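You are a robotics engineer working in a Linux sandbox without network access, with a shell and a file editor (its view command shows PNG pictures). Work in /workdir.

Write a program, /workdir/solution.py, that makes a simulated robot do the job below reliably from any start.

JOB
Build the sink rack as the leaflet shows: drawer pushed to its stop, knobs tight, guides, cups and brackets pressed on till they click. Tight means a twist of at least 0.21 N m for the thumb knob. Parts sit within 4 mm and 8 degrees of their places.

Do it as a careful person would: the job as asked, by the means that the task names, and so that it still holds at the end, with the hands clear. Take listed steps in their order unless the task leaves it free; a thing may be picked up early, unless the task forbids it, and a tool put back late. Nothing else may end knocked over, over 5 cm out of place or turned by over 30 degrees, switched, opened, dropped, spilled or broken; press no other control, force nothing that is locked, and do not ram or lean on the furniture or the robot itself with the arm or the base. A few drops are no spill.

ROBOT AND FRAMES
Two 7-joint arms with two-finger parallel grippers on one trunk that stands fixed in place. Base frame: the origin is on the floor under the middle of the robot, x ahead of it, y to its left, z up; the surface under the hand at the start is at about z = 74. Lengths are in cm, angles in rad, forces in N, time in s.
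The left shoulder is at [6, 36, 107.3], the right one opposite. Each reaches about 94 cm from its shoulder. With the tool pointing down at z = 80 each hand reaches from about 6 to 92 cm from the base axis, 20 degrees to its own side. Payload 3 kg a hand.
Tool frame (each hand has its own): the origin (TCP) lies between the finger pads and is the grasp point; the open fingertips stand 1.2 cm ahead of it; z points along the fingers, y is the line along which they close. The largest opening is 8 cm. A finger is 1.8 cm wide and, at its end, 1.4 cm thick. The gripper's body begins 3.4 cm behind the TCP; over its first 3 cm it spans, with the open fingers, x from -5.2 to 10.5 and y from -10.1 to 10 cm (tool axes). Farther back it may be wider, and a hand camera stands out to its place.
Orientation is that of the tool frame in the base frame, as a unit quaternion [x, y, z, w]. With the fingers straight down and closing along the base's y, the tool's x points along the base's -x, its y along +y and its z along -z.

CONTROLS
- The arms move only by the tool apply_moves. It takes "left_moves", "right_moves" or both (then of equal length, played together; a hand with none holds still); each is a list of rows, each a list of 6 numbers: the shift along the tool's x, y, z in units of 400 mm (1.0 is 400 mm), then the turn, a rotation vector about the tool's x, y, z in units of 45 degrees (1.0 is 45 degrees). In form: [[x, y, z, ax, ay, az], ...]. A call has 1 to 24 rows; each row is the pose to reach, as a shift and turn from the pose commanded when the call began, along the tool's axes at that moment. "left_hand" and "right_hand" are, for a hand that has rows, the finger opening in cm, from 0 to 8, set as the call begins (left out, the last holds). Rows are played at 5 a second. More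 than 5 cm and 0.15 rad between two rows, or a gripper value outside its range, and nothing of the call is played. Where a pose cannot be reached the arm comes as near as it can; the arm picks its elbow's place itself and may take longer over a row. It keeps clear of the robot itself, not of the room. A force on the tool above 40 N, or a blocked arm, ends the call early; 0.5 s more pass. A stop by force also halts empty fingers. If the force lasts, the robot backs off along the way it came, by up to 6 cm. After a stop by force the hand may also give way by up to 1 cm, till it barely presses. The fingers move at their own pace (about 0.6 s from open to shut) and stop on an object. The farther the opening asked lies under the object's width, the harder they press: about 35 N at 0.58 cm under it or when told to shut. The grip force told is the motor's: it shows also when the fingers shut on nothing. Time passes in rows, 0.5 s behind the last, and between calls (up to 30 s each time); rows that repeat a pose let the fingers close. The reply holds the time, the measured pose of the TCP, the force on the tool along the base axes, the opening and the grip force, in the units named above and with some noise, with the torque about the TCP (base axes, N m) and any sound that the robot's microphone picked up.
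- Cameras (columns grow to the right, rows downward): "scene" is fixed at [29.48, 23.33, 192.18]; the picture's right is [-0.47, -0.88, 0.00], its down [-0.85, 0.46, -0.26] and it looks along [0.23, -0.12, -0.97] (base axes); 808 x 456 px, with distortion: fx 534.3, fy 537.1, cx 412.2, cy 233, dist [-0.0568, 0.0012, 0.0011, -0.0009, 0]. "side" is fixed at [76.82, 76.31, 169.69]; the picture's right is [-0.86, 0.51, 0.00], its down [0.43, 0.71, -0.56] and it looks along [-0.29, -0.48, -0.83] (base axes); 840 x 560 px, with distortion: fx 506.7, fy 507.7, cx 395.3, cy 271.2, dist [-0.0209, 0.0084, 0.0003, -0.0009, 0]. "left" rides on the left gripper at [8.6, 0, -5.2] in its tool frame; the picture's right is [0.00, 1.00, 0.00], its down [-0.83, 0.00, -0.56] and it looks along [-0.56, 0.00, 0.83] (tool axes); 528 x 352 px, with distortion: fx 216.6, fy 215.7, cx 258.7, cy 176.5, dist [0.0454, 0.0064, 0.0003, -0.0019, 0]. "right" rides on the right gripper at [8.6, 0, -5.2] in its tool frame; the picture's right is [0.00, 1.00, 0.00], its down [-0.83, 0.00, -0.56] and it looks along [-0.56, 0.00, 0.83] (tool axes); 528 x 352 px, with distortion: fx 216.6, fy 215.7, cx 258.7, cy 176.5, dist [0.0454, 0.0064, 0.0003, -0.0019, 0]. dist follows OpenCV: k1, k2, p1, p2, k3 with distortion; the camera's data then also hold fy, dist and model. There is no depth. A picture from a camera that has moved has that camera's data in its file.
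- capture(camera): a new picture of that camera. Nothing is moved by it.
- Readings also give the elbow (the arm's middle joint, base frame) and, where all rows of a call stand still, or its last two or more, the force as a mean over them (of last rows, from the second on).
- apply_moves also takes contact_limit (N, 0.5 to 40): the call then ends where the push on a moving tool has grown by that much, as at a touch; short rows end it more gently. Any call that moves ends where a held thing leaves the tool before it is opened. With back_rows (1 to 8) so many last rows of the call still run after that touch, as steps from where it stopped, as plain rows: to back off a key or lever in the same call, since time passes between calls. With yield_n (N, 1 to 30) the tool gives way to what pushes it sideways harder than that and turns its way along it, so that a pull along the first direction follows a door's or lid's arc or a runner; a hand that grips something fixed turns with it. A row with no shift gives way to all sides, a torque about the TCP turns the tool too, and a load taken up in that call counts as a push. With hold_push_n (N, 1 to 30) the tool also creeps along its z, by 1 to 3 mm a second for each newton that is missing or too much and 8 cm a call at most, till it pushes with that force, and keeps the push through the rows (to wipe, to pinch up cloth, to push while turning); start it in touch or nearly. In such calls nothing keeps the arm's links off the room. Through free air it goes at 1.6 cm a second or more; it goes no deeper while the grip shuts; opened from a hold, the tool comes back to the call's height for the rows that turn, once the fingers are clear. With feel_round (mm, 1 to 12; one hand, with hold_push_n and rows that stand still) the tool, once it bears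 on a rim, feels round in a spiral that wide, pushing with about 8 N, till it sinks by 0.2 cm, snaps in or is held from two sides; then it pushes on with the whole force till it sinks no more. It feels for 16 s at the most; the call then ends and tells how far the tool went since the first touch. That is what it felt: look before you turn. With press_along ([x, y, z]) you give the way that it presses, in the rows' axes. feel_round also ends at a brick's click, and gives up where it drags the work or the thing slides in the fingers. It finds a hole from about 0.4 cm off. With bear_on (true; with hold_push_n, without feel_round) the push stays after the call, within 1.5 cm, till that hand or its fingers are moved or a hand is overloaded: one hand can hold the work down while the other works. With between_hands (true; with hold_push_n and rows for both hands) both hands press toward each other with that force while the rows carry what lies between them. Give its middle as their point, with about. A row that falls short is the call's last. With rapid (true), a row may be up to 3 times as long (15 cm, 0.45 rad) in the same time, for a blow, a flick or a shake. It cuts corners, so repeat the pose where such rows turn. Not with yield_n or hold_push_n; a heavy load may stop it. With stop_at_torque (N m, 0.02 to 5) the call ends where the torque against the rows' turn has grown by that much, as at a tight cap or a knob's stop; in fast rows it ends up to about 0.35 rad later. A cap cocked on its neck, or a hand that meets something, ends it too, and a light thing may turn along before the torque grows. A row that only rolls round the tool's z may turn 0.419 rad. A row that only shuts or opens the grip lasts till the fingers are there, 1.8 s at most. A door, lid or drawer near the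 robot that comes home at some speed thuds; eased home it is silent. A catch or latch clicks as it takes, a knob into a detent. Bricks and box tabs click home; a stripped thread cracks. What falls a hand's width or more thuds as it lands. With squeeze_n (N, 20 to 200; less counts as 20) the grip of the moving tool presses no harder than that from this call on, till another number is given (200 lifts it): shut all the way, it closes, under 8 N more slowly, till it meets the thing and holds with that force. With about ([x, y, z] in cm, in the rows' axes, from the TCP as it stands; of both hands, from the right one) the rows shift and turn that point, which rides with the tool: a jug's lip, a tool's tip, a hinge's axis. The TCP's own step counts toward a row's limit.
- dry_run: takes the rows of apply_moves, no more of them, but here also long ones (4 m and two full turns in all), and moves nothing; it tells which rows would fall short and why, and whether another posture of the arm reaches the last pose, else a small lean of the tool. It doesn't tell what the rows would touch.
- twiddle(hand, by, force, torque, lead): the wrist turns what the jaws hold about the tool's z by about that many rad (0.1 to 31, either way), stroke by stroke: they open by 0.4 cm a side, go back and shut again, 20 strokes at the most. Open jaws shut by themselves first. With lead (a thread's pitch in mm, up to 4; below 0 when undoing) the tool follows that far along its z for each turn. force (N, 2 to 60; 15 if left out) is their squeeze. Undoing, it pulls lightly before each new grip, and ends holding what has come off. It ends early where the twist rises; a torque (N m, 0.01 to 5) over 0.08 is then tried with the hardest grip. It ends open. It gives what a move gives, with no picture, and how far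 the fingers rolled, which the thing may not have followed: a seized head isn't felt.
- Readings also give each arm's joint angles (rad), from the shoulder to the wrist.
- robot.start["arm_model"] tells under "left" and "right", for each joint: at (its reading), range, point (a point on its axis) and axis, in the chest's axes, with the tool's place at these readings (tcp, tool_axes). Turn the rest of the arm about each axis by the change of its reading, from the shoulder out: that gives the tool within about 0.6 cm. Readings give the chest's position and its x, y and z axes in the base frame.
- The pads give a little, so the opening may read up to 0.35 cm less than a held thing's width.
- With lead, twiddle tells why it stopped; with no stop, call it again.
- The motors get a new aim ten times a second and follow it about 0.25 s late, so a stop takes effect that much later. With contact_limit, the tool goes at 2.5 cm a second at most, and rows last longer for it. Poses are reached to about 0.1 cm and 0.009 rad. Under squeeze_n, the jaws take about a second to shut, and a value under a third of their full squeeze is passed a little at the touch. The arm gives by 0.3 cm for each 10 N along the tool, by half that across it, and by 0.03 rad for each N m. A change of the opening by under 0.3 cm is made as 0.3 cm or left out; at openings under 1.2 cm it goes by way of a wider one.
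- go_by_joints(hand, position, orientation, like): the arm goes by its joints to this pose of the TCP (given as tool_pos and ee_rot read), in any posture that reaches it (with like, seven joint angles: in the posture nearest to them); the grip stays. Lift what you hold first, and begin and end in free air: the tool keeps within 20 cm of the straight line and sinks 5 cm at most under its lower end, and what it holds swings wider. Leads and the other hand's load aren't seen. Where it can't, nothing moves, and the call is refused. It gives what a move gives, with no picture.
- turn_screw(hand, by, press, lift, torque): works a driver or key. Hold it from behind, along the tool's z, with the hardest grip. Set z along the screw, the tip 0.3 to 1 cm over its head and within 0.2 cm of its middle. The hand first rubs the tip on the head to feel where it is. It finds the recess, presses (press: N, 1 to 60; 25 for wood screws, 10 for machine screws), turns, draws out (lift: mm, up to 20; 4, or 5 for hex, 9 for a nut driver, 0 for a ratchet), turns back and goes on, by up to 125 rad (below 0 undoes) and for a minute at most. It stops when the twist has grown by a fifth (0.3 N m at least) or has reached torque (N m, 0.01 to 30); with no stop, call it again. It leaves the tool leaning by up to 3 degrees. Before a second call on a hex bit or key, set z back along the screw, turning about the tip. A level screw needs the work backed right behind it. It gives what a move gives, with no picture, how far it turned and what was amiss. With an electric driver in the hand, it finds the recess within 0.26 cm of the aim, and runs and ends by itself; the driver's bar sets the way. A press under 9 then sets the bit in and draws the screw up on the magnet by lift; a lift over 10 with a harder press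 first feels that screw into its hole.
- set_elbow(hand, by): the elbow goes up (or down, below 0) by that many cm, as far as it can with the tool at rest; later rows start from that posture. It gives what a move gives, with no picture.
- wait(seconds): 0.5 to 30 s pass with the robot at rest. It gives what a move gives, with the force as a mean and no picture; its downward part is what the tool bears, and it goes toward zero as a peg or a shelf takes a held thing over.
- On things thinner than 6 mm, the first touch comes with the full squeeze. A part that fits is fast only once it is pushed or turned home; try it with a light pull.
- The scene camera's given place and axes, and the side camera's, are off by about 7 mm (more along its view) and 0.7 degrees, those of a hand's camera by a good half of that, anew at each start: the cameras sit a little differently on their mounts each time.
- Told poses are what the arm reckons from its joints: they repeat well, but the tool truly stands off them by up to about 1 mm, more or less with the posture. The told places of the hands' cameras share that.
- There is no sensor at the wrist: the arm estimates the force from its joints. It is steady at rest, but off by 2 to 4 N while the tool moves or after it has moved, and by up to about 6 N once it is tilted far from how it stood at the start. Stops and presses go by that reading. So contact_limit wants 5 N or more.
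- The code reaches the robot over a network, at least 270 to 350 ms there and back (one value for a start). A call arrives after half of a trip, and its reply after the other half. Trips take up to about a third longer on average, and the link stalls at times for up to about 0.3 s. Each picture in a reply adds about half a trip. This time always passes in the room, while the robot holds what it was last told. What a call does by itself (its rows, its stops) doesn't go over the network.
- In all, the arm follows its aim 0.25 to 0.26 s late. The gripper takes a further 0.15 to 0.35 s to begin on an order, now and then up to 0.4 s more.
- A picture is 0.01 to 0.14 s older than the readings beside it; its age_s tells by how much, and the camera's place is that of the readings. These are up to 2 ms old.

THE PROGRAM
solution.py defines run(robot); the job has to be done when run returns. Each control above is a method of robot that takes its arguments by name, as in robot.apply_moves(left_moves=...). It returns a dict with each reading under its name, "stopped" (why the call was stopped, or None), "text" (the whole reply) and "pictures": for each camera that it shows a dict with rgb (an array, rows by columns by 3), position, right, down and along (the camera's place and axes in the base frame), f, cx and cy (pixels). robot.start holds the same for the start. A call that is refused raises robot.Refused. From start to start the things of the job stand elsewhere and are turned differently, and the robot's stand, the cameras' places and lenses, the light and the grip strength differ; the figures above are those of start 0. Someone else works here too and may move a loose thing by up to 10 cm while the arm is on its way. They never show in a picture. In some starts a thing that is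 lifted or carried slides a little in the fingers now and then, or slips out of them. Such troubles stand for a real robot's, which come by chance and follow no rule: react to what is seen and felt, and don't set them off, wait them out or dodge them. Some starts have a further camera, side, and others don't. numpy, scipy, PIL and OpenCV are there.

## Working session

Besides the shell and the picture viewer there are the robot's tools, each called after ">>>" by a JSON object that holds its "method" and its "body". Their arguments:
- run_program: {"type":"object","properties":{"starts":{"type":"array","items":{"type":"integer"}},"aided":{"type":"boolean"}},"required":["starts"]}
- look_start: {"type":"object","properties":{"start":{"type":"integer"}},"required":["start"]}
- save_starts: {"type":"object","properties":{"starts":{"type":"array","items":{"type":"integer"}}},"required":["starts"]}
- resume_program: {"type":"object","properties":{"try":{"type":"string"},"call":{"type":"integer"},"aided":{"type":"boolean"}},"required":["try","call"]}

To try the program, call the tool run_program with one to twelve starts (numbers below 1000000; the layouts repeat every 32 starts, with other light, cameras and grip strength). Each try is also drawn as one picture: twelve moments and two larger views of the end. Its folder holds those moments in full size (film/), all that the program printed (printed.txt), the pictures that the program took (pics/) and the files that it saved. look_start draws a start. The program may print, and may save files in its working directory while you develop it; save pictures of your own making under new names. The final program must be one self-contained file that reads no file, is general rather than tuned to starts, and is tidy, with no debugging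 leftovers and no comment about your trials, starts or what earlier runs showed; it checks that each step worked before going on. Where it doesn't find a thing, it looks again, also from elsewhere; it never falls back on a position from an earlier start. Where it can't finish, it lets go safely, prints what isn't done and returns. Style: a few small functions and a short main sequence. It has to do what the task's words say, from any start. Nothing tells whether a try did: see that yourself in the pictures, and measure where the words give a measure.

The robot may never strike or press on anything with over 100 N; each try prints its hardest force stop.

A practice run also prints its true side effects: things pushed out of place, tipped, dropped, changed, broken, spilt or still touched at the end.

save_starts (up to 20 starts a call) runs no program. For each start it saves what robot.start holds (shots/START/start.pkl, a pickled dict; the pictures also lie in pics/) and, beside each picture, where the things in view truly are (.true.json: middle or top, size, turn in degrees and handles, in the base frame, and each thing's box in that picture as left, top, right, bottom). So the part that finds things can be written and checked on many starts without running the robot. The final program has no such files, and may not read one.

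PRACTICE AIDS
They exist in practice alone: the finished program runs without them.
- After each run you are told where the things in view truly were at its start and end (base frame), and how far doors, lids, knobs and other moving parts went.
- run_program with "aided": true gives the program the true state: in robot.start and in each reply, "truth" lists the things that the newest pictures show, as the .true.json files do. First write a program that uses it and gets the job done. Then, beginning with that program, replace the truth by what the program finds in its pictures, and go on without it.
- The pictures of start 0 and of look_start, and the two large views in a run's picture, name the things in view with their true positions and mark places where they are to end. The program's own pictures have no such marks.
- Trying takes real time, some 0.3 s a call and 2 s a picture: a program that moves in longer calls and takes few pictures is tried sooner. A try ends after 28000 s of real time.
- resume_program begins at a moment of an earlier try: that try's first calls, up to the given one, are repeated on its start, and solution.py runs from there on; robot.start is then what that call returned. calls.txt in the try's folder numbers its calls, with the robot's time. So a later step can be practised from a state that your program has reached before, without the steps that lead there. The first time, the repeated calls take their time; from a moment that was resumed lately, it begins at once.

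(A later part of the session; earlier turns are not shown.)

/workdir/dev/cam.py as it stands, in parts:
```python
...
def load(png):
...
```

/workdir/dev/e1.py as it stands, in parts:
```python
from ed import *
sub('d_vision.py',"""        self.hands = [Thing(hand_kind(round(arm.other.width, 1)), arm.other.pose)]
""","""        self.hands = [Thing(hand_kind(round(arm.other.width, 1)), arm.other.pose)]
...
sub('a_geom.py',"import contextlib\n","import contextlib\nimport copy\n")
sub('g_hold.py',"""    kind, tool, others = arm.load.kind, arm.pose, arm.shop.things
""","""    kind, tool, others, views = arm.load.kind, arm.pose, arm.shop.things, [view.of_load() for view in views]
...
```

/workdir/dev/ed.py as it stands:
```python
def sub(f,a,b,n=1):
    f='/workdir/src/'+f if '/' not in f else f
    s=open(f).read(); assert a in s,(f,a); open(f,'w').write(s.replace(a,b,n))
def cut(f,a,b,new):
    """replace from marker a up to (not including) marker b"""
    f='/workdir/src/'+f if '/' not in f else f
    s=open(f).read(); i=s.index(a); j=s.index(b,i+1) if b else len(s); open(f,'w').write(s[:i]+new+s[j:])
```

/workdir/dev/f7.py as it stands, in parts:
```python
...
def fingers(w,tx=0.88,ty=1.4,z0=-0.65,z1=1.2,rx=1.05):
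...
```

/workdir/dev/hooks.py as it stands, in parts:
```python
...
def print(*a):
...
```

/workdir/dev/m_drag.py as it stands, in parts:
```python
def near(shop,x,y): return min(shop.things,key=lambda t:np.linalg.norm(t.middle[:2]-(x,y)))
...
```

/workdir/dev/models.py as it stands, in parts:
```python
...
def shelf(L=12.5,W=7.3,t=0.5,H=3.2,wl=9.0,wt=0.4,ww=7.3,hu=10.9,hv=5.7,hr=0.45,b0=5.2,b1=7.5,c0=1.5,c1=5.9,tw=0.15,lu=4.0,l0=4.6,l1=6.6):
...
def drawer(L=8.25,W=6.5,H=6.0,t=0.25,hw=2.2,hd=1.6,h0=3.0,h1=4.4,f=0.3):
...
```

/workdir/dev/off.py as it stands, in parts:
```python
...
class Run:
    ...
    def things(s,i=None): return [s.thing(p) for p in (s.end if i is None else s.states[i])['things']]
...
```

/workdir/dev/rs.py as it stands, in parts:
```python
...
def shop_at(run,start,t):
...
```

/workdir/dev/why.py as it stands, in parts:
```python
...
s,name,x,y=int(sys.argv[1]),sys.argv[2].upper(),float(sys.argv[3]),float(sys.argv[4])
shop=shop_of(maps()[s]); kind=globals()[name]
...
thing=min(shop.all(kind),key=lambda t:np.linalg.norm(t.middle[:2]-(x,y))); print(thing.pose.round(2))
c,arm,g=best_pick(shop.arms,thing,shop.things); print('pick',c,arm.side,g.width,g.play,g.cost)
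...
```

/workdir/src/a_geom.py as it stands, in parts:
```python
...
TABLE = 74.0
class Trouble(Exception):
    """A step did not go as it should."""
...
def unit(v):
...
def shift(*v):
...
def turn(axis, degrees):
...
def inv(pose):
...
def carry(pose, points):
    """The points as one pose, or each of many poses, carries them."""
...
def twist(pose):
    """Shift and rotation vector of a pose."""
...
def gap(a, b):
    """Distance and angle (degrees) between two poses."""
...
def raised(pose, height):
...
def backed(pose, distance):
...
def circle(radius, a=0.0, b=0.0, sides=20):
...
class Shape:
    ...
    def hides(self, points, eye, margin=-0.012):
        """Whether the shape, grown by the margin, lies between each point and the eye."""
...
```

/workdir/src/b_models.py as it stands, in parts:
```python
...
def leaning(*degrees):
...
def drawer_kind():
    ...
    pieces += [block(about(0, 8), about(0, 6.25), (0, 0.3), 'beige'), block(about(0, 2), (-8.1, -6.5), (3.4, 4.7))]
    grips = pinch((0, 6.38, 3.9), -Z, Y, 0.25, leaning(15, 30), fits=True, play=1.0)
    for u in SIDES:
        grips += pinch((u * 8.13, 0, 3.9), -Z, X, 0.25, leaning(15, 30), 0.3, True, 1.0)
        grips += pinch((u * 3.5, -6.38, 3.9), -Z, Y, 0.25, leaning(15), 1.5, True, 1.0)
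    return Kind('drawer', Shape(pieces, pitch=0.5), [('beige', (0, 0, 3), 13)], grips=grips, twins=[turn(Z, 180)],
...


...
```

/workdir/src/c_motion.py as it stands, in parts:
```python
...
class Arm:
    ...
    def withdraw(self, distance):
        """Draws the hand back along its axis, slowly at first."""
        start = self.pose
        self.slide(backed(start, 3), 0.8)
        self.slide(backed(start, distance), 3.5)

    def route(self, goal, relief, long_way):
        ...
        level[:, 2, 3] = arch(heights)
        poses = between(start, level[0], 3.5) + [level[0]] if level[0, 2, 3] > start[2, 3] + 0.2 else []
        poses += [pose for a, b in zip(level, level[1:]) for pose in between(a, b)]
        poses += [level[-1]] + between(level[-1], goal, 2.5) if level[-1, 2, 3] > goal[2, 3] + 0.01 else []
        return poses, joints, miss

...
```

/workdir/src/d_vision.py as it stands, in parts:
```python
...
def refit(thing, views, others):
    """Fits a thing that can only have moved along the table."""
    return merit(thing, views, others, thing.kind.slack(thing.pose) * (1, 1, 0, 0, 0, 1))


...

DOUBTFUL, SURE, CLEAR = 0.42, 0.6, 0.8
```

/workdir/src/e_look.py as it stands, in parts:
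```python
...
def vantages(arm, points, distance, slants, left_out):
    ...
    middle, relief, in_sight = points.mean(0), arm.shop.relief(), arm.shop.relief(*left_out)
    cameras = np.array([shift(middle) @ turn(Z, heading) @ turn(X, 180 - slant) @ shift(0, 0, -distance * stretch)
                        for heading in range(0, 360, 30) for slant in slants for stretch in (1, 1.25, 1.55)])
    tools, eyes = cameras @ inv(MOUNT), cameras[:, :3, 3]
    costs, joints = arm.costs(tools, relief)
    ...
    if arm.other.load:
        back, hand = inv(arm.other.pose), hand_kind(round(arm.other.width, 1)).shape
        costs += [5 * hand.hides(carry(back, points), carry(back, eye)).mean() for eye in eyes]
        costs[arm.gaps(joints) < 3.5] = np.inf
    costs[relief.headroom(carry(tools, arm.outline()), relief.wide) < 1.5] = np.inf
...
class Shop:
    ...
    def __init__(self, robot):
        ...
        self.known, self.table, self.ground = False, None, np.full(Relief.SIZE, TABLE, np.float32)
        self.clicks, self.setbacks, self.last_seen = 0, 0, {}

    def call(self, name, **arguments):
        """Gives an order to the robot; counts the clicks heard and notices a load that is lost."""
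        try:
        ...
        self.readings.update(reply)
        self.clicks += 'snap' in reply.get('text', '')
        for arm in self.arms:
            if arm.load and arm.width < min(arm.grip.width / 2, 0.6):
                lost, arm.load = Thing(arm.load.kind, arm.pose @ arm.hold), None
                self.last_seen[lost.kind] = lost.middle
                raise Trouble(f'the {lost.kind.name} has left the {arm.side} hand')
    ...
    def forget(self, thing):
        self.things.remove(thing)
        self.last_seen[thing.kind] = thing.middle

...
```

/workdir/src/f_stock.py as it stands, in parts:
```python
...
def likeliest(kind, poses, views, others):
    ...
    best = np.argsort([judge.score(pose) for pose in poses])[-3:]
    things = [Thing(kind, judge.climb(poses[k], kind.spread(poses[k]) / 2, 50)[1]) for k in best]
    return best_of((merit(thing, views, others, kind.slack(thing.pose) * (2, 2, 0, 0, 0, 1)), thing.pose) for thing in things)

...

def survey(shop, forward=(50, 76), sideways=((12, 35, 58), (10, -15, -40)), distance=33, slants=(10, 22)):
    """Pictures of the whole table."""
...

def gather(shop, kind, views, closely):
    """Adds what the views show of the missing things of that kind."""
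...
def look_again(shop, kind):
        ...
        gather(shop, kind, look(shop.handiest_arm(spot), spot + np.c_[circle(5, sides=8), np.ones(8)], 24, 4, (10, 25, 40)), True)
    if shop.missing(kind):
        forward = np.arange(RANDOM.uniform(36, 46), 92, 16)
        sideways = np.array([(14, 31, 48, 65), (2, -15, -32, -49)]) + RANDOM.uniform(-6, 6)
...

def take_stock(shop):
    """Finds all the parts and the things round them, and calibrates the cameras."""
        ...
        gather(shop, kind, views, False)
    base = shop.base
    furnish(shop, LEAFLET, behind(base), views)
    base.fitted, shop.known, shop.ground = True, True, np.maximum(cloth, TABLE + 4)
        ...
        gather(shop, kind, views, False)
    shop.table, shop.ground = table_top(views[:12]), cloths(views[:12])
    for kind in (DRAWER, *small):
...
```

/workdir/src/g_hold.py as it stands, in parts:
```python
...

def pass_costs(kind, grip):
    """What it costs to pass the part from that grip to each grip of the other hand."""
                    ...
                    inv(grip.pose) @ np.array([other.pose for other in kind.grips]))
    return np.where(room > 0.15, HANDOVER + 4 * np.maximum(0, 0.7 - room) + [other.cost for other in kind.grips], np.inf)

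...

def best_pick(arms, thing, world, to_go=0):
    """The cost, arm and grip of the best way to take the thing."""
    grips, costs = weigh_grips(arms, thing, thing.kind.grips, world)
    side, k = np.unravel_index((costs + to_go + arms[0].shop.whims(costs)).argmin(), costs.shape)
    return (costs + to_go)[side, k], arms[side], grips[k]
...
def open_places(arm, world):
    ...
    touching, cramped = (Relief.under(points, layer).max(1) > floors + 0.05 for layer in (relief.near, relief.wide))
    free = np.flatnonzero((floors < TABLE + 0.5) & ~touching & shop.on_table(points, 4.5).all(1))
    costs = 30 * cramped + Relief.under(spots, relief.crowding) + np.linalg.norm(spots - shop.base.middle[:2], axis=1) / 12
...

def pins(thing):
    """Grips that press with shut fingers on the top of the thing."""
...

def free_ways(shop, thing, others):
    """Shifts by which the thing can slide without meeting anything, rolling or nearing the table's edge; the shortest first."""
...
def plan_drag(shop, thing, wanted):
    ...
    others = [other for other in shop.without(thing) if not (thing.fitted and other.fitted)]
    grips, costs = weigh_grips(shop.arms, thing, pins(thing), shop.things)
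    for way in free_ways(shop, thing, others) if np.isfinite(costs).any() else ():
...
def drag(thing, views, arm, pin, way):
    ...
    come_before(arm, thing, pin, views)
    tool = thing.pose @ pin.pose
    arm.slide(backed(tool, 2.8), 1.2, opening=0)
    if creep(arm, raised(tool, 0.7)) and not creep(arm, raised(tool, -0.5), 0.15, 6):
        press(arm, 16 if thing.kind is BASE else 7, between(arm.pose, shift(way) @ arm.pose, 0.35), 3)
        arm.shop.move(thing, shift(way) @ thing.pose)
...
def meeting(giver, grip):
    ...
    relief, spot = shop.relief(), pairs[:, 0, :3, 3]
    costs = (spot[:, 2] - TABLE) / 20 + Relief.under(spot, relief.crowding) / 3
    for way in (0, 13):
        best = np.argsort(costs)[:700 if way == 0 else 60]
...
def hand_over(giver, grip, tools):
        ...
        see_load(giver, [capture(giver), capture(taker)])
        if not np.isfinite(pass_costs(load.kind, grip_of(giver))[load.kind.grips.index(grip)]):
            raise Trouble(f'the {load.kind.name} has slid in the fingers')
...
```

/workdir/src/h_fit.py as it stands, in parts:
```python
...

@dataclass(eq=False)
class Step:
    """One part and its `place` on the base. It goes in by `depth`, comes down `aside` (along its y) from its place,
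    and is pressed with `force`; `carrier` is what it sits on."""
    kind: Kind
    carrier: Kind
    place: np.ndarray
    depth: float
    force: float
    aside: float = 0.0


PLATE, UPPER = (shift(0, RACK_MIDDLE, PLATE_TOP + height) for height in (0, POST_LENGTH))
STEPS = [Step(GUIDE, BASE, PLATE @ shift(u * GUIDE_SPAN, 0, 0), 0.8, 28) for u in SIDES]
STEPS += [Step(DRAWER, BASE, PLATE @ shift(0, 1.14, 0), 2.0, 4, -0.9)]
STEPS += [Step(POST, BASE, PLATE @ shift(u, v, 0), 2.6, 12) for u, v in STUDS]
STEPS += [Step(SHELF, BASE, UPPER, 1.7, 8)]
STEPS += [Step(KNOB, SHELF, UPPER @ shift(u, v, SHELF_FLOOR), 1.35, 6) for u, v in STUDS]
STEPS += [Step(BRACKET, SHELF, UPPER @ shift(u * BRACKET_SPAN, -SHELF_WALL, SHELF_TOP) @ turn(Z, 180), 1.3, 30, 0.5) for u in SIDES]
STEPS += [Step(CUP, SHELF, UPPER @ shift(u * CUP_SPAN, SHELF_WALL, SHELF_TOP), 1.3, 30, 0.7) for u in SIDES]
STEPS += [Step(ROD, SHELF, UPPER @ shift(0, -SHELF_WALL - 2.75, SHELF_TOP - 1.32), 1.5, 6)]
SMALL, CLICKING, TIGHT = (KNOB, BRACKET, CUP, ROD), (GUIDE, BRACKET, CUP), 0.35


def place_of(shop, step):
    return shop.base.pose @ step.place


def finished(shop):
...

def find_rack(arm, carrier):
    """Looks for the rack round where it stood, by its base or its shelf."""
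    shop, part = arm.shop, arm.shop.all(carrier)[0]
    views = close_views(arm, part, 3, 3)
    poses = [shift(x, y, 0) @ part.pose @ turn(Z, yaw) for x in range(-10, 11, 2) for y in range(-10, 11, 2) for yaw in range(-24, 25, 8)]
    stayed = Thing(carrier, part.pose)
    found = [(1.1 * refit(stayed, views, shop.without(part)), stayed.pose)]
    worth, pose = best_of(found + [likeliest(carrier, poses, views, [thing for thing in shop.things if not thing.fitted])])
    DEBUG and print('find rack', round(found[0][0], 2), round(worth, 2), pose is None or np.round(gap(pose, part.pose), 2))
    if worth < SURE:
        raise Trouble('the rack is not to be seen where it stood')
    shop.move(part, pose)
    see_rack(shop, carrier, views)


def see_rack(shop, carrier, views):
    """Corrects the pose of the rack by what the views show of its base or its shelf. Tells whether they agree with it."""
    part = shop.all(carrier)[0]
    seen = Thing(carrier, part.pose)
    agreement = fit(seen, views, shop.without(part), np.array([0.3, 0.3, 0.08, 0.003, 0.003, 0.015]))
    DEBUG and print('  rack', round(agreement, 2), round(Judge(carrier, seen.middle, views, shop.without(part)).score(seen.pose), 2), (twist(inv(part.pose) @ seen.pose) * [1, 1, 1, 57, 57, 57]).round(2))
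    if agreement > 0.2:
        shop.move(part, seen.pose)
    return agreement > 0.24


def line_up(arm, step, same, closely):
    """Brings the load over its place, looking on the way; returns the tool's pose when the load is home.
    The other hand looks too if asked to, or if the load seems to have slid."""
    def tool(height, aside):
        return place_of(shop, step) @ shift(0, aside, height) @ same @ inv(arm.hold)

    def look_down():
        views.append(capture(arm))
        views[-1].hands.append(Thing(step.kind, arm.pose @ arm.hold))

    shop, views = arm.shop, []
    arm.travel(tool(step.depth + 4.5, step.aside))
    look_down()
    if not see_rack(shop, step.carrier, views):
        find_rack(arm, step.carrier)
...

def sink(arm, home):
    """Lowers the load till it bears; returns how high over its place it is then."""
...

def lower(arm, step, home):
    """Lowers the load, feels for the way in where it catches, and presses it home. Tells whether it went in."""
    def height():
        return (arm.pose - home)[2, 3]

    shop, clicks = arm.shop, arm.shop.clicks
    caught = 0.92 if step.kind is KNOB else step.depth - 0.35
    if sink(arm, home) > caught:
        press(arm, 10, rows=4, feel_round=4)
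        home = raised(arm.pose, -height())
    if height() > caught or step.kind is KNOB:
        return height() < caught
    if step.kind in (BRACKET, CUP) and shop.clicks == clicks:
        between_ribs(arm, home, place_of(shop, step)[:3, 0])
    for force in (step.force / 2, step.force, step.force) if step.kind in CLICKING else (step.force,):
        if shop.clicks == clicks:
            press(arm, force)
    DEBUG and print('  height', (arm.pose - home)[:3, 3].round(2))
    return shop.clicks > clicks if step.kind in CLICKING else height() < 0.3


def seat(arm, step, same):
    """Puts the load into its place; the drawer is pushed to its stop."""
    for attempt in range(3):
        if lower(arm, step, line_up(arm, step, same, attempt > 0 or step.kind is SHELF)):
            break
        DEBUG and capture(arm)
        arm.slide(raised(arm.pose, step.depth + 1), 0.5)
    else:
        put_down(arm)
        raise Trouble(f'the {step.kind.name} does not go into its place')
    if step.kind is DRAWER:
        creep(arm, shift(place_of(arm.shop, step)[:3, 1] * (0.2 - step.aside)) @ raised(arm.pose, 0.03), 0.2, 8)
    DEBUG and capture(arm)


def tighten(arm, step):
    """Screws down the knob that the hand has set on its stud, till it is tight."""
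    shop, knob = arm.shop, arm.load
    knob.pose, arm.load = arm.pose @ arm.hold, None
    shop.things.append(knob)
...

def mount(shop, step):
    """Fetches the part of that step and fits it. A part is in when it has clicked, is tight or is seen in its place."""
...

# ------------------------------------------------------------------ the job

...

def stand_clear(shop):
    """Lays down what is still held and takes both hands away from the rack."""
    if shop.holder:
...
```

```bash
cd /workdir/dev; cat > e2.py <<'EOF'
from ed import *
# sounds
sub('e_look.py',"self.clicks, self.setbacks, self.last_seen = 0, 0, {}","self.clicks, self.pops, self.setbacks, self.last_seen = 0, 0, 0, {}")
sub('e_look.py','''"""Gives an order to the robot; counts the clicks heard and notices a load that is lost."""''','''"""Gives an order to the robot; counts the catches heard to take or to let go, and notices a load that is lost."""''')
sub('e_look.py',"""        self.clicks += 'snap' in reply.get('text', '')
""","""        heard = ''.join(line for line in reply.get('text', '').splitlines() if line.startswith('heard'))
        self.clicks += heard.count('snap')
        self.pops += heard.count('pop')
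""")
sub('e_look.py',"self.last_seen[lost.kind] = lost.middle","self.last_seen[lost.kind] = lost")
sub('e_look.py',"self.last_seen[thing.kind] = thing.middle","self.last_seen[thing.kind] = thing")
# vantages: the load hides too; longer distances
sub('e_look.py',"""        back, hand = inv(arm.other.pose), hand_kind(round(arm.other.width, 1)).shape
        costs += [5 * hand.hides(carry(back, points), carry(back, eye)).mean() for eye in eyes]
""","""        for kind, pose in ((hand_kind(round(arm.other.width, 1)), arm.other.pose), (arm.other.load.kind, arm.other.pose @ arm.other.hold)):
            costs += [5 * kind.shape.hides(carry(inv(pose), points), carry(inv(pose), eye)).mean() for eye in eyes]
""")
sub('e_look.py',"for stretch in (1, 1.25, 1.55)]","for stretch in (1, 1.25, 1.55, 1.95)]")
# carrying
sub('c_motion.py',"""        start = self.pose
        level = np.array([start] + between(start, goal, 3.5, long_way))
        heights = level[:, 2, 3] + np.maximum(0, 1.5 - relief.headroom(carry(level, self.outline()), relief.wide))
""","""        start, (step, margin) = self.pose, (2.3, 1.5 + self.load.kind.shape.radius / 4) if self.load else (3.5, 1.5)
        level = np.array([start] + between(start, goal, step, long_way))
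        heights = level[:, 2, 3] + np.maximum(0, margin - relief.headroom(carry(level, self.outline()), relief.wide))
""")
sub('c_motion.py',"poses = between(start, level[0], 3.5) + [level[0]]","poses = between(start, level[0], step) + [level[0]]")
sub('c_motion.py',"between(level[-1], goal, 2.5) if","between(level[-1], goal, 2.3) if")
# drawer grips
sub('b_models.py',"grips = pinch((0, 6.38, 3.9), -Z, Y, 0.25, leaning(15, 30), fits=True, play=1.0)","grips = pinch((0, 6.38, 3.9), -Z, Y, 0.25, leaning(15, 30), 2.5, True, 1.0)")
sub('b_models.py',"-Z, X, 0.25, leaning(15, 30), 0.3, True, 1.0)","-Z, X, 0.25, leaning(15, 30), fits=True, play=1.0)")
sub('b_models.py',"-Z, Y, 0.25, leaning(15), 1.5, True, 1.0)","-Z, Y, 0.25, leaning(15), 3, True, 1.0)")
# passing
sub('g_hold.py',"def pass_costs(kind, grip):","def pass_costs(kind, grip, least_room=0.15):")
sub('g_hold.py',"np.where(room > 0.15, HANDOVER","np.where(room > least_room, HANDOVER")
sub('g_hold.py',"pass_costs(load.kind, grip_of(giver))[","pass_costs(load.kind, grip_of(giver), -0.05)[")
sub('g_hold.py',"""    costs = (spot[:, 2] - TABLE) / 20 + Relief.under(spot, relief.crowding) / 3
""","""    costs = (spot[:, 2] - TABLE) / 8 + Relief.under(spot, relief.crowding) / 3 + np.maximum(0, 20 - Relief.under(spot, shop.table)) / 6
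""")
sub('g_hold.py',"shop.on_table(points, 4.5).all(1))","shop.on_table(points, 4.5 if kind.spin is None else 9).all(1))")
# pins
cut('g_hold.py',"def pins(thing):","def free_ways",'''def pins(thing, spot):
    """Grips that press with shut fingers on the top of the thing at that spot."""
    height = Relief.under(spot[:2] + circle(0.9), Relief([thing], np.zeros(Relief.SIZE)).top).max()
    upright = turn(Z, np.degrees(np.arctan2(*thing.pose[1::-1, 1])))
    grips = [grip for yaw in range(0, 180, 30)
             for grip in pinch(np.r_[spot[:2], height], -Z, (upright @ turn(Z, yaw))[:3, 1], 0, leaning(20, 35), play=0, give=0.15)]
    return [replace(grip, pose=inv(thing.pose) @ grip.pose) for grip in grips]


def bear_on(arm, tool):
    """Brings the shut fingers down on what stands under that pose; tells whether they bear on it."""
    arm.slide(backed(tool, 2.8), 1.2, opening=0)
    return creep(arm, raised(tool, 0.7)) and not creep(arm, raised(tool, -0.5), 0.15, 6)


''')
sub('g_hold.py',"pins(thing), shop.things)","pins(thing, thing.middle), shop.things)")
sub('g_hold.py',"""    tool = thing.pose @ pin.pose
    arm.slide(backed(tool, 2.8), 1.2, opening=0)
    if creep(arm, raised(tool, 0.7)) and not creep(arm, raised(tool, -0.5), 0.15, 6):
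""","""    if bear_on(arm, thing.pose @ pin.pose):
""")
sub('g_hold.py','''def best_pick(arms, thing, world, to_go=0):
    """The cost, arm and grip of the best way to take the thing."""
    grips, costs = weigh_grips(arms, thing, thing.kind.grips, world)
''','''def best_pick(arms, thing, world, to_go=0, grips=None):
    """The cost, arm and grip of the best way to take the thing, by its own grips or by those given."""
    grips, costs = weigh_grips(arms, thing, grips or thing.kind.grips, world)
''')
EOF
python e2.py; sed -i 's/pins(thing)/pins(thing,thing.middle)/' why.py; grep -h "heard" ../runs/021_start24/calls.txt | head -3; grep -rn "'text'\]" *.py | head -3; grep -m3 SOUND ../runs/021_start24/log.txt
```

```text
hooks.py:55:    return ' | '.join(l for l in reply['text'].split('\n') if not l.startswith(('left_','right_','chest','clock')) and 'joints allow' not in l).replace('; the commanded pose is now the measured one','')
m_28.py:8:        s=robot.apply_moves(right_moves=rows.tolist()); print(k,s['clock'],s['right_tool_pos'],s['right_wrist_force'],s['stopped'],[l for l in s['text'].split('\n') if 'heard' in l])
m_dry.py:11:        try: r=robot.dry_run(left_moves=rows.tolist())['text']
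 504 SOUND heard: snap
 613 SOUND heard: snap
 702 SOUND heard: pop
```

```bash
cd /workdir/dev; cat > e3.py <<'EOF'
from ed import *
cut('f_stock.py',"def gather(shop, kind, views, closely):","    if shop.missing(kind):\n        forward",'''def gather(shop, kind, views, closely, leads=()):
    """Adds what the views show of the missing things of that kind."""
    refuted = []
    while shop.missing(kind) and len(refuted) < 3:
        worth, pose = search(kind, views, shop.things, lambda spot: shop.at_hand(spot) and not any(near(spot) for near in refuted), leads)
        DEBUG and print('gather', kind.name, round(worth, 2), pose is None or carry(pose, kind.shape.middle).round(1))
        if worth < DOUBTFUL:
            return
        thing, leads = Thing(kind, pose), ()
        shop.things.append(thing)
        if closely and not inspect(shop.handiest_arm(thing.middle), thing):
            shop.things.remove(thing)
            refuted.append(within(3, carry(pose, kind.shape.middle)))


def look_again(shop, kind):
    """Looks for a missing thing round and under where one was last seen, then all over the table."""
    if kind in shop.last_seen:
        last, relief = shop.last_seen.pop(kind), shop.relief()
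        last.pose = raised(last.pose, -relief.headroom(carry(last.pose, kind.shape.points), relief.top))
        shop.things.append(last)
        ring = last.middle + np.c_[circle(5, sides=8), np.zeros(8)]
        views = look(shop.handiest_arm(last.middle), ring, 22 + kind.shape.radius / 2, 4, (10, 25, 40), [last])
        shop.things.remove(last)
        gather(shop, kind, views, True, [last.pose])
''')
cut('f_stock.py',"def take_stock(shop):","    base = shop.base\n",'''def find_big_parts(shop):
    """Surveys the table, if need be again from elsewhere, till the big parts are found; returns the views."""
    views = []
    for offset in (0, 7, -7):
        views += survey(shop, np.add((50, 76), offset), np.add(((12, 35, 58), (10, -15, -40)), offset), 33, (10, 22))
        shop.table = table_top(views)
        for kind in (BASE, DRAWER, POST, SHELF, CUP):
            gather(shop, kind, views, False)
        if not any(map(shop.missing, (BASE, DRAWER, POST, SHELF))):
            break
    for kind in filter(shop.missing, (BASE, DRAWER, SHELF)):
        raise Trouble(f'the {kind.name} is nowhere to be seen')
    return views


def take_stock(shop):
    """Finds all the parts and the things round them, and calibrates the cameras."""
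    overview = find_big_parts(shop)
    views, cloth = list(overview), cloths(overview)
''')
sub('f_stock.py',"table_top(views[:12]), cloths(views[:12])","table_top(overview), cloths(overview)")
sub('f_stock.py',"def survey(shop, forward=(50, 76), sideways=((12, 35, 58), (10, -15, -40)), distance=33, slants=(10, 22)):","def survey(shop, forward, sideways, distance, slants):")
sub('f_stock.py',"kind.spread(poses[k]) / 2, 50)","kind.spread(poses[k]) * ALONG_TABLE / 2, 50)")
sub('f_stock.py',"kind.slack(thing.pose) * (2, 2, 0, 0, 0, 1))","kind.slack(thing.pose) * ALONG_TABLE * (2, 2, 1, 1, 1, 1))")
sub('f_stock.py',"kind.slack(thing.pose) * ALONG_TABLE * (2, 2, 1, 1, 1, 1))","kind.slack(thing.pose) * (2, 2, 0, 0, 0, 1))")
sub('d_vision.py',"thing.kind.slack(thing.pose) * (1, 1, 0, 0, 0, 1))","thing.kind.slack(thing.pose) * ALONG_TABLE)")
sub('d_vision.py',"DOUBTFUL, SURE, CLEAR = 0.42, 0.6, 0.8","DOUBTFUL, SURE, CLEAR = 0.42, 0.6, 0.8\nALONG_TABLE = np.array([1, 1, 0, 0, 0, 1])")

cut('h_fit.py',"@dataclass(eq=False)\nclass Step:","def place_of",'''@dataclass(eq=False)
class Step:
    """One part and its `place` on the base; `carrier` is what it sits on. It goes in by `depth`, has `caught` on something
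    if it stops higher than that, is pressed with `force` and comes down `aside` (along its y) from its place."""
    kind: Kind
    carrier: Kind
    place: np.ndarray
    depth: float
    caught: float
    force: float
    aside: float = 0.0


PLATE, UPPER = (shift(0, RACK_MIDDLE, PLATE_TOP + height) for height in (0, POST_LENGTH))
WALLS = raised(UPPER, SHELF_TOP)
STEPS = [Step(GUIDE, BASE, PLATE @ shift(u * GUIDE_SPAN, 0, 0), 0.8, 0.3, 28) for u in SIDES]
STEPS += [Step(DRAWER, BASE, PLATE @ shift(0, 1.14, 0), 2.0, 1.65, 4, -1.0)]
STEPS += [Step(POST, BASE, PLATE @ shift(u, v, 0), 2.6, 2.2, 12) for u, v in STUDS]
STEPS += [Step(SHELF, BASE, UPPER, 1.7, 1.0, 8)]
STEPS += [Step(KNOB, SHELF, UPPER @ shift(u, v, SHELF_FLOOR), 1.35, 0.92, 6) for u, v in STUDS]
STEPS += [Step(BRACKET, SHELF, WALLS @ shift(u * BRACKET_SPAN, -SHELF_WALL, 0) @ turn(Z, 180), 1.3, 0.95, 30, 0.5) for u in SIDES]
STEPS += [Step(CUP, SHELF, WALLS @ shift(u * CUP_SPAN, SHELF_WALL, 0), 1.3, 0.95, 30, 0.7) for u in SIDES]
STEPS += [Step(ROD, SHELF, WALLS @ shift(0, -SHELF_WALL - 2.75, -1.32), 1.5, 1.15, 6)]
SMALL, CLICKING, TIGHT = (KNOB, BRACKET, CUP, ROD), (GUIDE, BRACKET, CUP), 0.35
SIDELONG = (40, 55, 68)


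''')
cut('h_fit.py',"def find_rack(arm, carrier):","def sink(arm, home):",'''def find_rack(arm, carrier):
    """Looks for the rack round where it stood, by the newest of its big parts."""
    shop = arm.shop
    part = [thing for thing in shop.things if thing.fitted and thing.kind in FLOORS][-1]
    views = close_views(arm, part, 3, 3, slants=SIDELONG if arm.other.load else SLANTS)
    poses = [shift(x, y, 0) @ part.pose @ turn(Z, yaw) for x in range(-10, 11, 2) for y in range(-10, 11, 2) for yaw in range(-24, 25, 8)]
    stayed = Thing(part.kind, part.pose)
    found = [(1.1 * refit(stayed, views, shop.without(part)), stayed.pose)]
    worth, pose = best_of(found + [likeliest(part.kind, poses, views, [thing for thing in shop.things if not thing.fitted])])
    DEBUG and print('find rack', len(views), round(found[0][0], 2), round(worth, 2), pose is None or np.round(gap(pose, part.pose), 2))
    if worth > DOUBTFUL:
        shop.move(part, pose)
    if not see_rack(shop, carrier, views) and worth < SURE:
        raise Trouble('the rack is not to be seen where it stood')


def see_rack(shop, carrier, views):
    """Corrects the pose of the rack by what the views show of its base or its shelf. Tells whether they agree with it."""
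    part = shop.all(carrier)[0]
    seen = Thing(carrier, part.pose)
    agreement = fit(seen, views, shop.without(part), np.array([0.3, 0.3, 0.08, 0.003, 0.003, 0.015])) if views else 0
    DEBUG and print('  rack', len(views), round(agreement, 2), (twist(inv(part.pose) @ seen.pose) * [1, 1, 1, 57, 57, 57]).round(2))
    if agreement > 0.2:
        shop.move(part, seen.pose)
    return agreement > 0.24


def rack_view(arm, carrier):
    """A list with a picture from that hand, or an empty one if too little of the rack is in sight."""
    view, part = capture(arm), arm.shop.all(carrier)[0]
    return [view], len(edge_samples(part, view, arm.shop.without(part), 1)[0]) > 160


def examine(arm, step, views):
    """Lets the other hand look at the load over the rack and corrects the hold; returns all the views."""
    load = Thing(step.kind, arm.pose @ arm.hold)
    views = views + close_views(arm.other, load, 1 + (step.kind in FLOORS or not views), 1, views, SIDELONG)
    change = see_load(arm, views) if views else 0
    arm.other.park()
    if change > 0.4 and np.isinf(place_costs(arm, place_of(arm.shop, step))).all():
        raise Trouble(f'the {step.kind.name} has slid in the fingers')
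    return views


def line_up(arm, step, same, closely):
    """Brings the load over its place, looking on the way; returns the tool's pose when the load is home. The other hand
    looks too if asked to, if the load hides the rack from this one or if it seems to have slid."""
    def tool(height, aside):
        return place_of(shop, step) @ shift(0, aside, height) @ same @ inv(arm.hold)

    shop, part = arm.shop, arm.shop.all(step.carrier)[0]
    arm.travel(tool(step.depth + 4.5, step.aside))
    views = [capture(arm)]
    in_sight = len(edge_samples(part, views[0], shop.without(part), 1)[0]) > 160
    if closely or not in_sight or strayed(load_seen(arm, views), arm.pose @ arm.hold) > max(0.2, step.kind.shape.radius / 25):
        views = examine(arm, step, views if in_sight else [])
    if views and not see_rack(shop, step.carrier, views):
        find_rack(arm.other if step.kind in FLOORS else arm, step.carrier)
        arm.other.park()
        arm.travel(tool(step.depth + 4.5, step.aside))
        views = [capture(arm)]
    creep(arm, tool(step.depth + 1.0, step.aside), 0.7, 10)
    if in_sight:
        see_rack(shop, step.carrier, views + [capture(arm)])
    creep(arm, tool(step.depth + 0.3, min(0, step.aside)), 0.7, 10)
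    DEBUG and capture(arm)
    return tool(0, min(0, step.aside))


''')
cut('h_fit.py',"def rack_view(arm, carrier):","def examine","")
cut('h_fit.py',"def lower(arm, step, home):","def tighten(arm, step):",'''def lower(arm, step, home):
    """Lowers the load, feels for the way in where it catches, and presses it home. Tells whether it went in."""
    def height():
        return (arm.pose - home)[2, 3]

    def clicked():
        return step.kind in CLICKING and arm.shop.clicks > clicks

    clicks = arm.shop.clicks
    if sink(arm, home) > step.caught and not clicked():
        press(arm, max(10, step.force / 2), rows=4, feel_round=4)
        home = raised(arm.pose, -height())
    if clicked() or height() > step.caught or step.kind is KNOB:
        return clicked() or height() < step.caught
    if step.kind in (BRACKET, CUP):
        between_ribs(arm, home, place_of(arm.shop, step)[:3, 0])
    for force in (step.force / 2, step.force) if step.kind in CLICKING else (step.force,):
        if not clicked():
            press(arm, force)
    DEBUG and print('  height', (arm.pose - home)[:3, 3].round(2))
    return clicked() or height() < (0.15 if step.kind in CLICKING else 0.35)


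def seat(arm, step, same):
    """Puts the load into its place."""
    for attempt in range(3):
        if lower(arm, step, line_up(arm, step, same, attempt > 0 or step.kind is SHELF)):
            DEBUG and capture(arm)
            return
        DEBUG and capture(arm)
        arm.slide(raised(arm.pose, step.depth + 1), 0.5)
    put_down(arm)
    raise Trouble(f'the {step.kind.name} does not go into its place')


def press_home(shop, thing):
    """Presses a part that is in its place down with the shut fingers."""
    grips = [replace(pin, cost=pin.cost + abs(aside)) for aside in (0, 0.7, -0.7) for pin in pins(thing, carry(thing.pose, aside * X))]
    cost, arm, pin = best_pick(shop.arms, thing, shop.things, grips=grips)
    DEBUG and print('press home', thing.kind.name, arm.side, round(cost, 1), pin.pose[:3, 3].round(1))
    if np.isfinite(cost):
        arm.travel(backed(thing.pose @ pin.pose, 6), 0)
        if bear_on(arm, thing.pose @ pin.pose):
            press(arm, 30)
        DEBUG and capture(arm)
        arm.withdraw(6)


def secure(shop, newest=None):
    """Presses the parts that click, the newest first, till as many are heard to be home. Tells whether they are."""
    parts = [thing for thing in shop.things if thing.kind in CLICKING and (thing.fitted or thing is newest)]
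    for thing in reversed(parts):
        if shop.clicks - shop.pops < len(parts):
            with allowing_trouble():
                press_home(shop, thing)
    return shop.clicks - shop.pops >= len(parts)


def push_in(shop, drawer, place):
    """Pushes the drawer to its stop, with the shut fingers against the inside of its back wall."""
    tip, room = np.array([0, 4.6, 4.2]), 0.75
    grips = [grip for lean in (0, 0.2, 0.4) for grip in pinch(tip, unit(lean * Y - Z), X, 0, cost=2 * lean, play=0, give=0.15)]
    cost, arm, grip = best_pick(shop.arms, drawer, shop.things, grips=grips)
    DEBUG and print('push in', arm.side, round(cost, 1), carry(inv(place), drawer.pose[:3, 3]).round(2))
    if np.isinf(cost):
        raise Trouble('no hand can push the drawer in')
    way = place[:3, 1]
    arm.travel(raised(drawer.pose @ grip.pose, 4), 0)
    if creep(arm, drawer.pose @ grip.pose):
        creep(arm, shift(way * (room + 0.3)) @ place @ grip.pose, 0.15, 8)
        DEBUG and capture(arm)
        arm.slide(shift(-way * room) @ arm.pose, 0.4)
    arm.slide(raised(arm.pose, 6), 1.5)


''')
cut('h_fit.py',"def mount(shop, step):","# ------------------------------------------------------------------ the job",'''def finish(arm, step, same, clicks):
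    """Takes the hand off the part that it has seated and does what is left to do. Tells whether the part is then in:
    whether it has clicked, is tight or is seen in its place."""
    shop, thing = arm.shop, arm.load
    tight = tighten(arm, step) if step.kind is KNOB else let_go(arm)
    with allowing_trouble():
        arm.withdraw(6)
    latched = secure(shop, thing)
    if step.kind in CLICKING:
        DEBUG and sits_right(arm, step, thing, same)
        return latched or shop.clicks > clicks
    if step.kind is DRAWER:
        push_in(shop, thing, place_of(shop, step))
    DEBUG and tight and sits_right(arm, step, thing, same)
    return tight if step.kind is KNOB else sits_right(arm, step, thing, same)


def mount(shop, step):
    """Fetches the part of that step and fits it."""
    if shop.missing(step.kind) and not shop.loose(step.kind) and not shop.holder:
        look_again(shop, step.kind)
    if not shop.loose(step.kind) and not shop.holder:
        raise Trouble(f'a {step.kind.name} is nowhere to be seen')
    arm, same = fetch(shop, step.kind, place_of(shop, step))
    thing, clicks = arm.load, shop.clicks
    seat(arm, step, same)
    if not finish(arm, step, same, clicks):
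        raise Trouble(f'the {step.kind.name} does not sit right')
    thing.pose, thing.fitted = place_of(shop, step) @ same, True


''')
sub('h_fit.py',"""    stand_clear(shop)
    print('Not fitted: ' + ', '.join(step.kind.name for step in steps) if steps else 'The rack is built.')""","""    undone = [step.kind.name for step in steps] + ([] if secure(shop) else ['a part that came off its catch'])
    stand_clear(shop)
    print('Not fitted: ' + ', '.join(undone) if undone else 'The rack is built.')""")
EOF
python e3.py; python names.py; cat > t_van.py <<'EOF'
from rs import *
import re
for s in (2,24,21,26,31):
    r=Run(21,s); out=[]; last=None
    for l in open(r.dir+'/log.txt'):
        if '  rack' not in l: continue
        t=int(l.split()[0]); idx=[k for k,c in enumerate(r.clocks) if abs(c-t)<0.8]
        if not idx: continue
        st=r.states[idx[0]]; ld=st['arms'][st['side']]['load']
        if not ld or last and t-last<30: continue
        last=t
        shop,_=shop_at(21,s,t); arm=shop.holder
        if not arm: continue
        th=Thing(arm.load.kind,arm.pose@arm.hold); pts=carry(th.pose,th.kind.shape.points[::len(th.kind.shape.points)//14])
        d=11+th.kind.shape.radius
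        tools,lines,c=vantages(arm.other,pts,d,SIDELONG,[th]); k=c.argmin()
        out.append('%s %d/%.1f/%.0f'%(th.kind.name[:3],np.isfinite(c).sum(),c[k],np.linalg.norm((tools[k]@MOUNT)[:3,3]-pts.mean(0))))
    print(s,' '.join(out[:22]),flush=True)
EOF
timeout 550 python t_van.py
```

```text
undefined brief in press
undefined brief in tighten
unused ['run']
args all 1245
args all 341
args all 1034
2 gui 3/4.4/29 gui 3/4.8/29 dra 35/1.4/22 pos 4/5.1/35 pos 10/2.7/23 pos 8/4.8/35 pos 11/3.9/28 she 24/3.8/26 kno 1/5.1/26 kno 1/5.8/26 kno 3/5.5/26 bra 4/4.9/27 bra 7/4.3/27 cup 3/3.4/25 cup 4/3.5/25 rod 19/4.7/23
24 gui 5/4.4/29 gui 5/4.4/29 dra 36/2.2/22 dra 32/2.2/22 pos 5/4.8/35 pos 12/4.8/28 pos 9/4.5/28 pos 16/3.4/28 she 30/3.4/26 kno 1/5.1/26 kno 3/4.8/26 kno 3/5.5/26 kno 3/5.2/26 bra 2/4.7/27 bra 3/5.7/27 cup 6/4.5/25 cup 11/4.1/25 rod 33/3.3/23
21 gui 1/5.8/29 gui 5/5.1/29 dra 34/1.9/22 pos 3/5.8/35 pos 8/4.2/28 pos 7/4.2/35 pos 11/4.6/28 she 21/4.4/32 she 21/4.4/26 she 21/4.4/26
26 gui 2/4.8/29 gui 2/4.8/29 gui 2/4.9/29 gui 1/5.2/29 gui 1/5.2/29 dra 26/2.1/22 dra 23/2.1/22 dra 24/2.3/22
31 gui 4/4.7/29 gui 3/4.4/29 gui 4/4.4/29 gui 3/4.5/29
```

```bash
cd /workdir/dev; cat > t_van2.py <<'EOF'
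from rs import *
for s,t in ((24,492),(24,599),(26,576-20),(2,0),(24,0)):
    if t==0:
        r=Run(21,s); L=[int(l.split()[0]) for l in open(r.dir+'/log.txt') if '  rack' in l]
        ts=[t for t in L if any(abs(c-t)<0.8 and st['arms'][st['side']]['load'] and st['arms'][st['side']]['load'][0] in('KNOB','BRACKET') for c,st in zip(r.clocks,r.states))][::4]
    else: ts=[t]
    for t in ts:
        shop,_=shop_at(21,s,t); h=shop.holder
        if not h: continue
        arm=h.other; th=Thing(h.load.kind,h.pose@h.hold); middle=th.middle; relief=shop.relief()
        print(s,t,th.kind.name,h.side,middle.round())
        for roll in (0,180):
          o=''
          for d in (14,17,20,24):
            cams=np.array([shift(middle)@turn(Z,hd)@turn(X,180-sl)@shift(0,0,-d)@turn(Z,roll) for hd in range(0,360,15) for sl in (40,55,68,80)])
            tools=cams@inv(MOUNT); c,j=arm.costs(tools,relief); a=np.isfinite(c); b=relief.headroom(carry(tools,arm.outline()),relief.wide)>1.5
            g=arm.gaps(j)>2.5
            o+=' | d%d reach %d clear %d gap %d all %d best %.1f'%(d,a.sum(),(a&b).sum(),(a&g).sum(),(a&b&g).sum(),c[a&b&g].min(initial=99))
          print('  roll',roll,o)
EOF
timeout 550 python t_van2.py
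```

```text
24 492 guide right [58. 24. 81.]
  roll 0  | d14 reach 68 clear 47 gap 0 all 0 best 99.0 | d17 reach 69 clear 55 gap 0 all 0 best 99.0 | d20 reach 68 clear 59 gap 0 all 0 best 99.0 | d24 reach 62 clear 54 gap 0 all 0 best 99.0
  roll 180  | d14 reach 30 clear 4 gap 0 all 0 best 99.0 | d17 reach 32 clear 10 gap 6 all 1 best 2.6 | d20 reach 35 clear 13 gap 7 all 2 best 1.2 | d24 reach 37 clear 15 gap 11 all 2 best 1.4
24 599 guide right [58.  6. 81.]
  roll 0  | d14 reach 68 clear 67 gap 0 all 0 best 99.0 | d17 reach 66 clear 66 gap 0 all 0 best 99.0 | d20 reach 63 clear 63 gap 0 all 0 best 99.0 | d24 reach 60 clear 58 gap 2 all 1 best 0.0
  roll 180  | d14 reach 20 clear 4 gap 0 all 0 best 99.0 | d17 reach 24 clear 8 gap 3 all 0 best 99.0 | d20 reach 27 clear 11 gap 5 all 0 best 99.0 | d24 reach 28 clear 15 gap 8 all 1 best 0.5
26 556 guide left [ 64. -13.  88.]
  roll 0  | d14 reach 67 clear 67 gap 15 all 15 best 0.0 | d17 reach 65 clear 65 gap 22 all 22 best 0.0 | d20 reach 63 clear 63 gap 38 all 38 best 0.0 | d24 reach 58 clear 58 gap 44 all 44 best 0.0
  roll 180  | d14 reach 45 clear 28 gap 0 all 0 best 99.0 | d17 reach 48 clear 32 gap 28 all 17 best 0.2 | d20 reach 46 clear 32 gap 27 all 17 best 0.2 | d24 reach 46 clear 36 gap 32 all 26 best 0.2
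2 1049 knob left [73. 17. 96.]
  roll 0  | d14 reach 23 clear 23 gap 0 all 0 best 99.0 | d17 reach 24 clear 24 gap 0 all 0 best 99.0 | d20 reach 26 clear 26 gap 1 all 1 best 0.2 | d24 reach 25 clear 25 gap 5 all 5 best 0.1
  roll 180  | d14 reach 20 clear 7 gap 8 all 0 best 99.0 | d17 reach 24 clear 9 gap 14 all 0 best 99.0 | d20 reach 28 clear 15 gap 20 all 7 best 0.4 | d24 reach 29 clear 19 gap 21 all 11 best 0.4
2 1639 knob right [62. 16. 96.]
  roll 0  | d14 reach 77 clear 77 gap 0 all 0 best 99.0 | d17 reach 72 clear 72 gap 0 all 0 best 99.0 | d20 reach 66 clear 66 gap 2 all 2 best 0.2 | d24 reach 62 clear 62 gap 10 all 10 best 0.1
  roll 180  | d14 reach 57 clear 36 gap 25 all 16 best 0.4 | d17 reach 53 clear 43 gap 32 all 27 best 0.3 | d20 reach 53 clear 48 gap 30 all 27 best 0.3 | d24 reach 51 clear 49 gap 35 all 33 best 0.2
2 3052 bracket left [60. -1. 96.]
  roll 0  | d14 reach 72 clear 72 gap 0 all 0 best 99.0 | d17 reach 69 clear 69 gap 0 all 0 best 99.0 | d20 reach 63 clear 63 gap 2 all 2 best 0.4 | d24 reach 58 clear 58 gap 14 all 14 best 0.1
  roll 180  | d14 reach 52 clear 28 gap 4 all 1 best 0.7 | d17 reach 51 clear 35 gap 36 all 22 best 0.4 | d20 reach 48 clear 41 gap 33 all 27 best 0.2 | d24 reach 47 clear 46 gap 38 all 37 best 0.3
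24 1111 knob left [63. 26. 96.]
  roll 0  | d14 reach 25 clear 25 gap 0 all 0 best 99.0 | d17 reach 26 clear 26 gap 0 all 0 best 99.0 | d20 reach 25 clear 25 gap 1 all 1 best 0.2 | d24 reach 30 clear 30 gap 6 all 6 best 0.1
  roll 180  | d14 reach 18 clear 6 gap 9 all 1 best 0.7 | d17 reach 22 clear 7 gap 14 all 0 best 99.0 | d20 reach 27 clear 12 gap 22 all 7 best 0.4 | d24 reach 28 clear 17 gap 23 all 12 best 0.4
24 1688 knob right [53. 26. 96.]
  roll 0  | d14 reach 76 clear 76 gap 0 all 0 best 99.0 | d17 reach 77 clear 77 gap 0 all 0 best 99.0 | d20 reach 74 clear 74 gap 1 all 1 best 0.2 | d24 reach 69 clear 69 gap 10 all 10 best 0.0
  roll 180  | d14 reach 73 clear 41 gap 22 all 16 best 0.3 | d17 reach 65 clear 45 gap 29 all 23 best 0.2 | d20 reach 61 clear 49 gap 27 all 27 best 0.2 | d24 reach 52 clear 46 gap 28 all 28 best 0.2
24 2264 bracket left [49. 21. 96.]
  roll 0  | d14 reach 63 clear 63 gap 0 all 0 best 99.0 | d17 reach 59 clear 59 gap 0 all 0 best 99.0 | d20 reach 60 clear 60 gap 2 all 2 best 0.4 | d24 reach 53 clear 53 gap 10 all 10 best 0.1
  roll 180  | d14 reach 38 clear 19 gap 17 all 4 best 0.5 | d17 reach 36 clear 19 gap 27 all 11 best 0.4 | d20 reach 35 clear 20 gap 25 all 11 best 0.5 | d24 reach 35 clear 26 gap 28 all 19 best 0.4
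```

```bash
cd /workdir/dev; cat > e4.py <<'EOF'
from ed import *
sub('e_look.py',"""    cameras = np.array([shift(middle) @ turn(Z, heading) @ turn(X, 180 - slant) @ shift(0, 0, -distance * stretch)
                        for heading in range(0, 360, 30) for slant in slants for stretch in (1, 1.25, 1.55, 1.95)])
""","""    headings, rolls = (range(0, 360, 20), (0, 180)) if arm.other.load else (range(0, 360, 30), (0,))
    cameras = np.array([shift(middle) @ turn(Z, heading) @ turn(X, 180 - slant) @ shift(0, 0, -distance * stretch) @ turn(Z, roll)
                        for heading, slant, stretch, roll in itertools.product(headings, slants, (1, 1.25, 1.55, 1.95), rolls)])
""")
sub('e_look.py',"costs[arm.gaps(joints) < 3.5] = np.inf","costs[arm.gaps(joints) < 3.2] = np.inf")
sub('h_fit.py',"""    shop, part = arm.shop, arm.shop.all(step.carrier)[0]
    arm.travel(tool(step.depth + 4.5, step.aside))
""","""    shop, part, hover = arm.shop, arm.shop.all(step.carrier)[0], max(step.depth + 4.5, 12 - step.place[2, 3])
    arm.travel(tool(hover, step.aside))
""")
sub('h_fit.py',"""        arm.other.park()
        arm.travel(tool(step.depth + 4.5, step.aside))
        views = [capture(arm)]
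""","""        arm.other.park()
        arm.travel(tool(hover, step.aside))
        views = [capture(arm)]
    arm.slide(tool(step.depth + 4, step.aside))
""")
sub('h_fit.py',"SIDELONG = (40, 55, 68)","SIDELONG = (40, 55, 68, 80)")
EOF
python e4.py; cat > t_van.py <<'EOF'
from rs import *
import re
for s in (2,24,21,26,31):
    r=Run(21,s); out=[]; last=None
    for l in open(r.dir+'/log.txt'):
        if '  rack' not in l: continue
        t=int(l.split()[0]); idx=[k for k,c in enumerate(r.clocks) if abs(c-t)<0.8]
        if not idx: continue
        st=r.states[idx[0]]; ld=st['arms'][st['side']]['load']
        if not ld or last and t-last<30: continue
        last=t
        shop,_=shop_at(21,s,t); arm=shop.holder
        if not arm: continue
        up=max(0,86-(arm.pose@arm.hold)[2,3]); P=raised(arm.pose,up); J=arm.follow(between(arm.pose,P))[0][-1]
        shop.readings[arm.side+'_tool_pos']=P[:3,3]; shop.readings[arm.side+'_joint angles']=J
        th=Thing(arm.load.kind,arm.pose@arm.hold); pts=carry(th.pose,th.kind.shape.points[::len(th.kind.shape.points)//14])
        d=11+th.kind.shape.radius; t0=time.process_time()
        tools,lines,c=vantages(arm.other,pts,d,SIDELONG,[th]); k=c.argmin()
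        out.append('%s %d/%.1f/%.0f/s%.0f'%(th.kind.name[:3],np.isfinite(c).sum(),c[k],np.linalg.norm((tools[k]@MOUNT)[:3,3]-pts.mean(0)),np.degrees(np.arccos(lines[k][2]))))
    print(s,' '.join(out[:22]),round(time.process_time()-t0,2),flush=True)
EOF
timeout 550 python t_van.py; python why.py 16 guide 88 -20; echo; python sim.py 16
```

```text
2 gui 26/3.8/29/s68 gui 23/4.2/29/s80 dra 136/1.7/22/s55 pos 56/3.5/23/s68 pos 94/2.4/18/s40 pos 67/2.5/18/s68 pos 93/3.0/18/s68 she 113/2.0/26/s80 kno 16/4.2/21/s80 kno 15/5.5/26/s80 kno 70/3.8/17/s80 bra 57/3.7/22/s80 bra 84/3.1/17/s40 cup 27/3.4/25/s68 cup 37/3.1/20/s55 rod 98/3.6/23/s80 0.22
24 gui 29/3.3/23/s68 gui 32/3.7/23/s68 dra 135/2.0/22/s68 dra 131/1.9/22/s68 pos 61/3.0/23/s68 pos 102/2.0/18/s68 pos 69/2.7/18/s68 pos 122/1.9/18/s68 she 121/1.9/26/s80 kno 21/3.9/21/s80 kno 52/3.4/13/s55 kno 64/3.7/17/s80 kno 70/4.1/17/s80 bra 47/3.5/22/s80 bra 54/3.5/17/s80 cup 45/3.8/25/s68 cup 51/3.1/20/s80 rod 103/3.1/19/s40 0.24
21 gui 16/4.8/29/s80 gui 15/4.9/29/s80 dra 135/1.6/22/s68 pos 56/3.0/23/s68 pos 70/2.7/18/s68 pos 59/2.7/18/s68 pos 99/2.0/18/s68 she 118/2.1/26/s80 she 116/2.1/26/s80 she 119/2.1/26/s80 0.2
26 gui 25/4.2/29/s68 gui 25/4.2/29/s68 gui 17/4.2/29/s80 gui 15/4.1/29/s68 gui 15/4.1/29/s68 dra 112/2.0/22/s68 dra 111/2.0/22/s68 dra 112/2.0/22/s68 0.25
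31 gui 26/4.5/29/s80 gui 37/4.4/29/s68 gui 41/4.3/29/s68 gui 38/4.3/29/s68 0.24
[[  0.     0.4    0.92  90.62]
 [ -0.     0.92  -0.4  -20.14]
 [ -1.    -0.     0.    74.5 ]
 [  0.     0.     0.     1.  ]]
pick inf left 1 0.7 0.0
pins [0 0] inf
[ 0.5 -1.9] ease inf w1.0 pin inf | [-0. -2.] ease inf w1.0 pin inf | [-0.5 -1.9] ease inf w1.0 pin inf | [1.7 1. ] ease inf w1.0 pin inf | [1.4 1.4] ease inf w1.0 pin inf | [1.  1.7] ease inf w1.0 pin inf | [-1.  -1.7] ease inf w1.0 pin inf | [0.5 1.9] ease inf w1.0 pin inf | [-0. -4.] ease inf w1.0 pin inf | [ 1.  -3.9] ease inf w1.0 pin inf | [-1.  -3.9] ease inf w1.0 pin inf | [-2.  -3.5] ease inf w1.0 pin inf | [2.8 2.8] ease inf w1.0 pin inf | [2.  3.5] ease inf w1.0 pin inf | [1.  3.9] ease inf w1.0 pin inf | [0. 4.] ease inf w1.0 pin inf | [-0. -6.] ease inf w1.0 pin inf | [-1.6 -5.8] ease inf w1.0 pin inf | [3.  5.2] ease inf w1.0 pin inf | [1.6 5.8] ease inf w1.0 pin inf | [0. 6.] ease inf w1.0 pin inf | [2.3 8.7] ease inf w1.0 pin inf | [4.5 7.8] ease inf w1.0 pin inf | 
16 (25s) DRAG base[76 11] by [-5  3]; !NO WAY guide [89.2 -9.1 74.5]; !NO WAY guide [91.2 -20.4  74.5]; FAILED 0; FAILED 1
```

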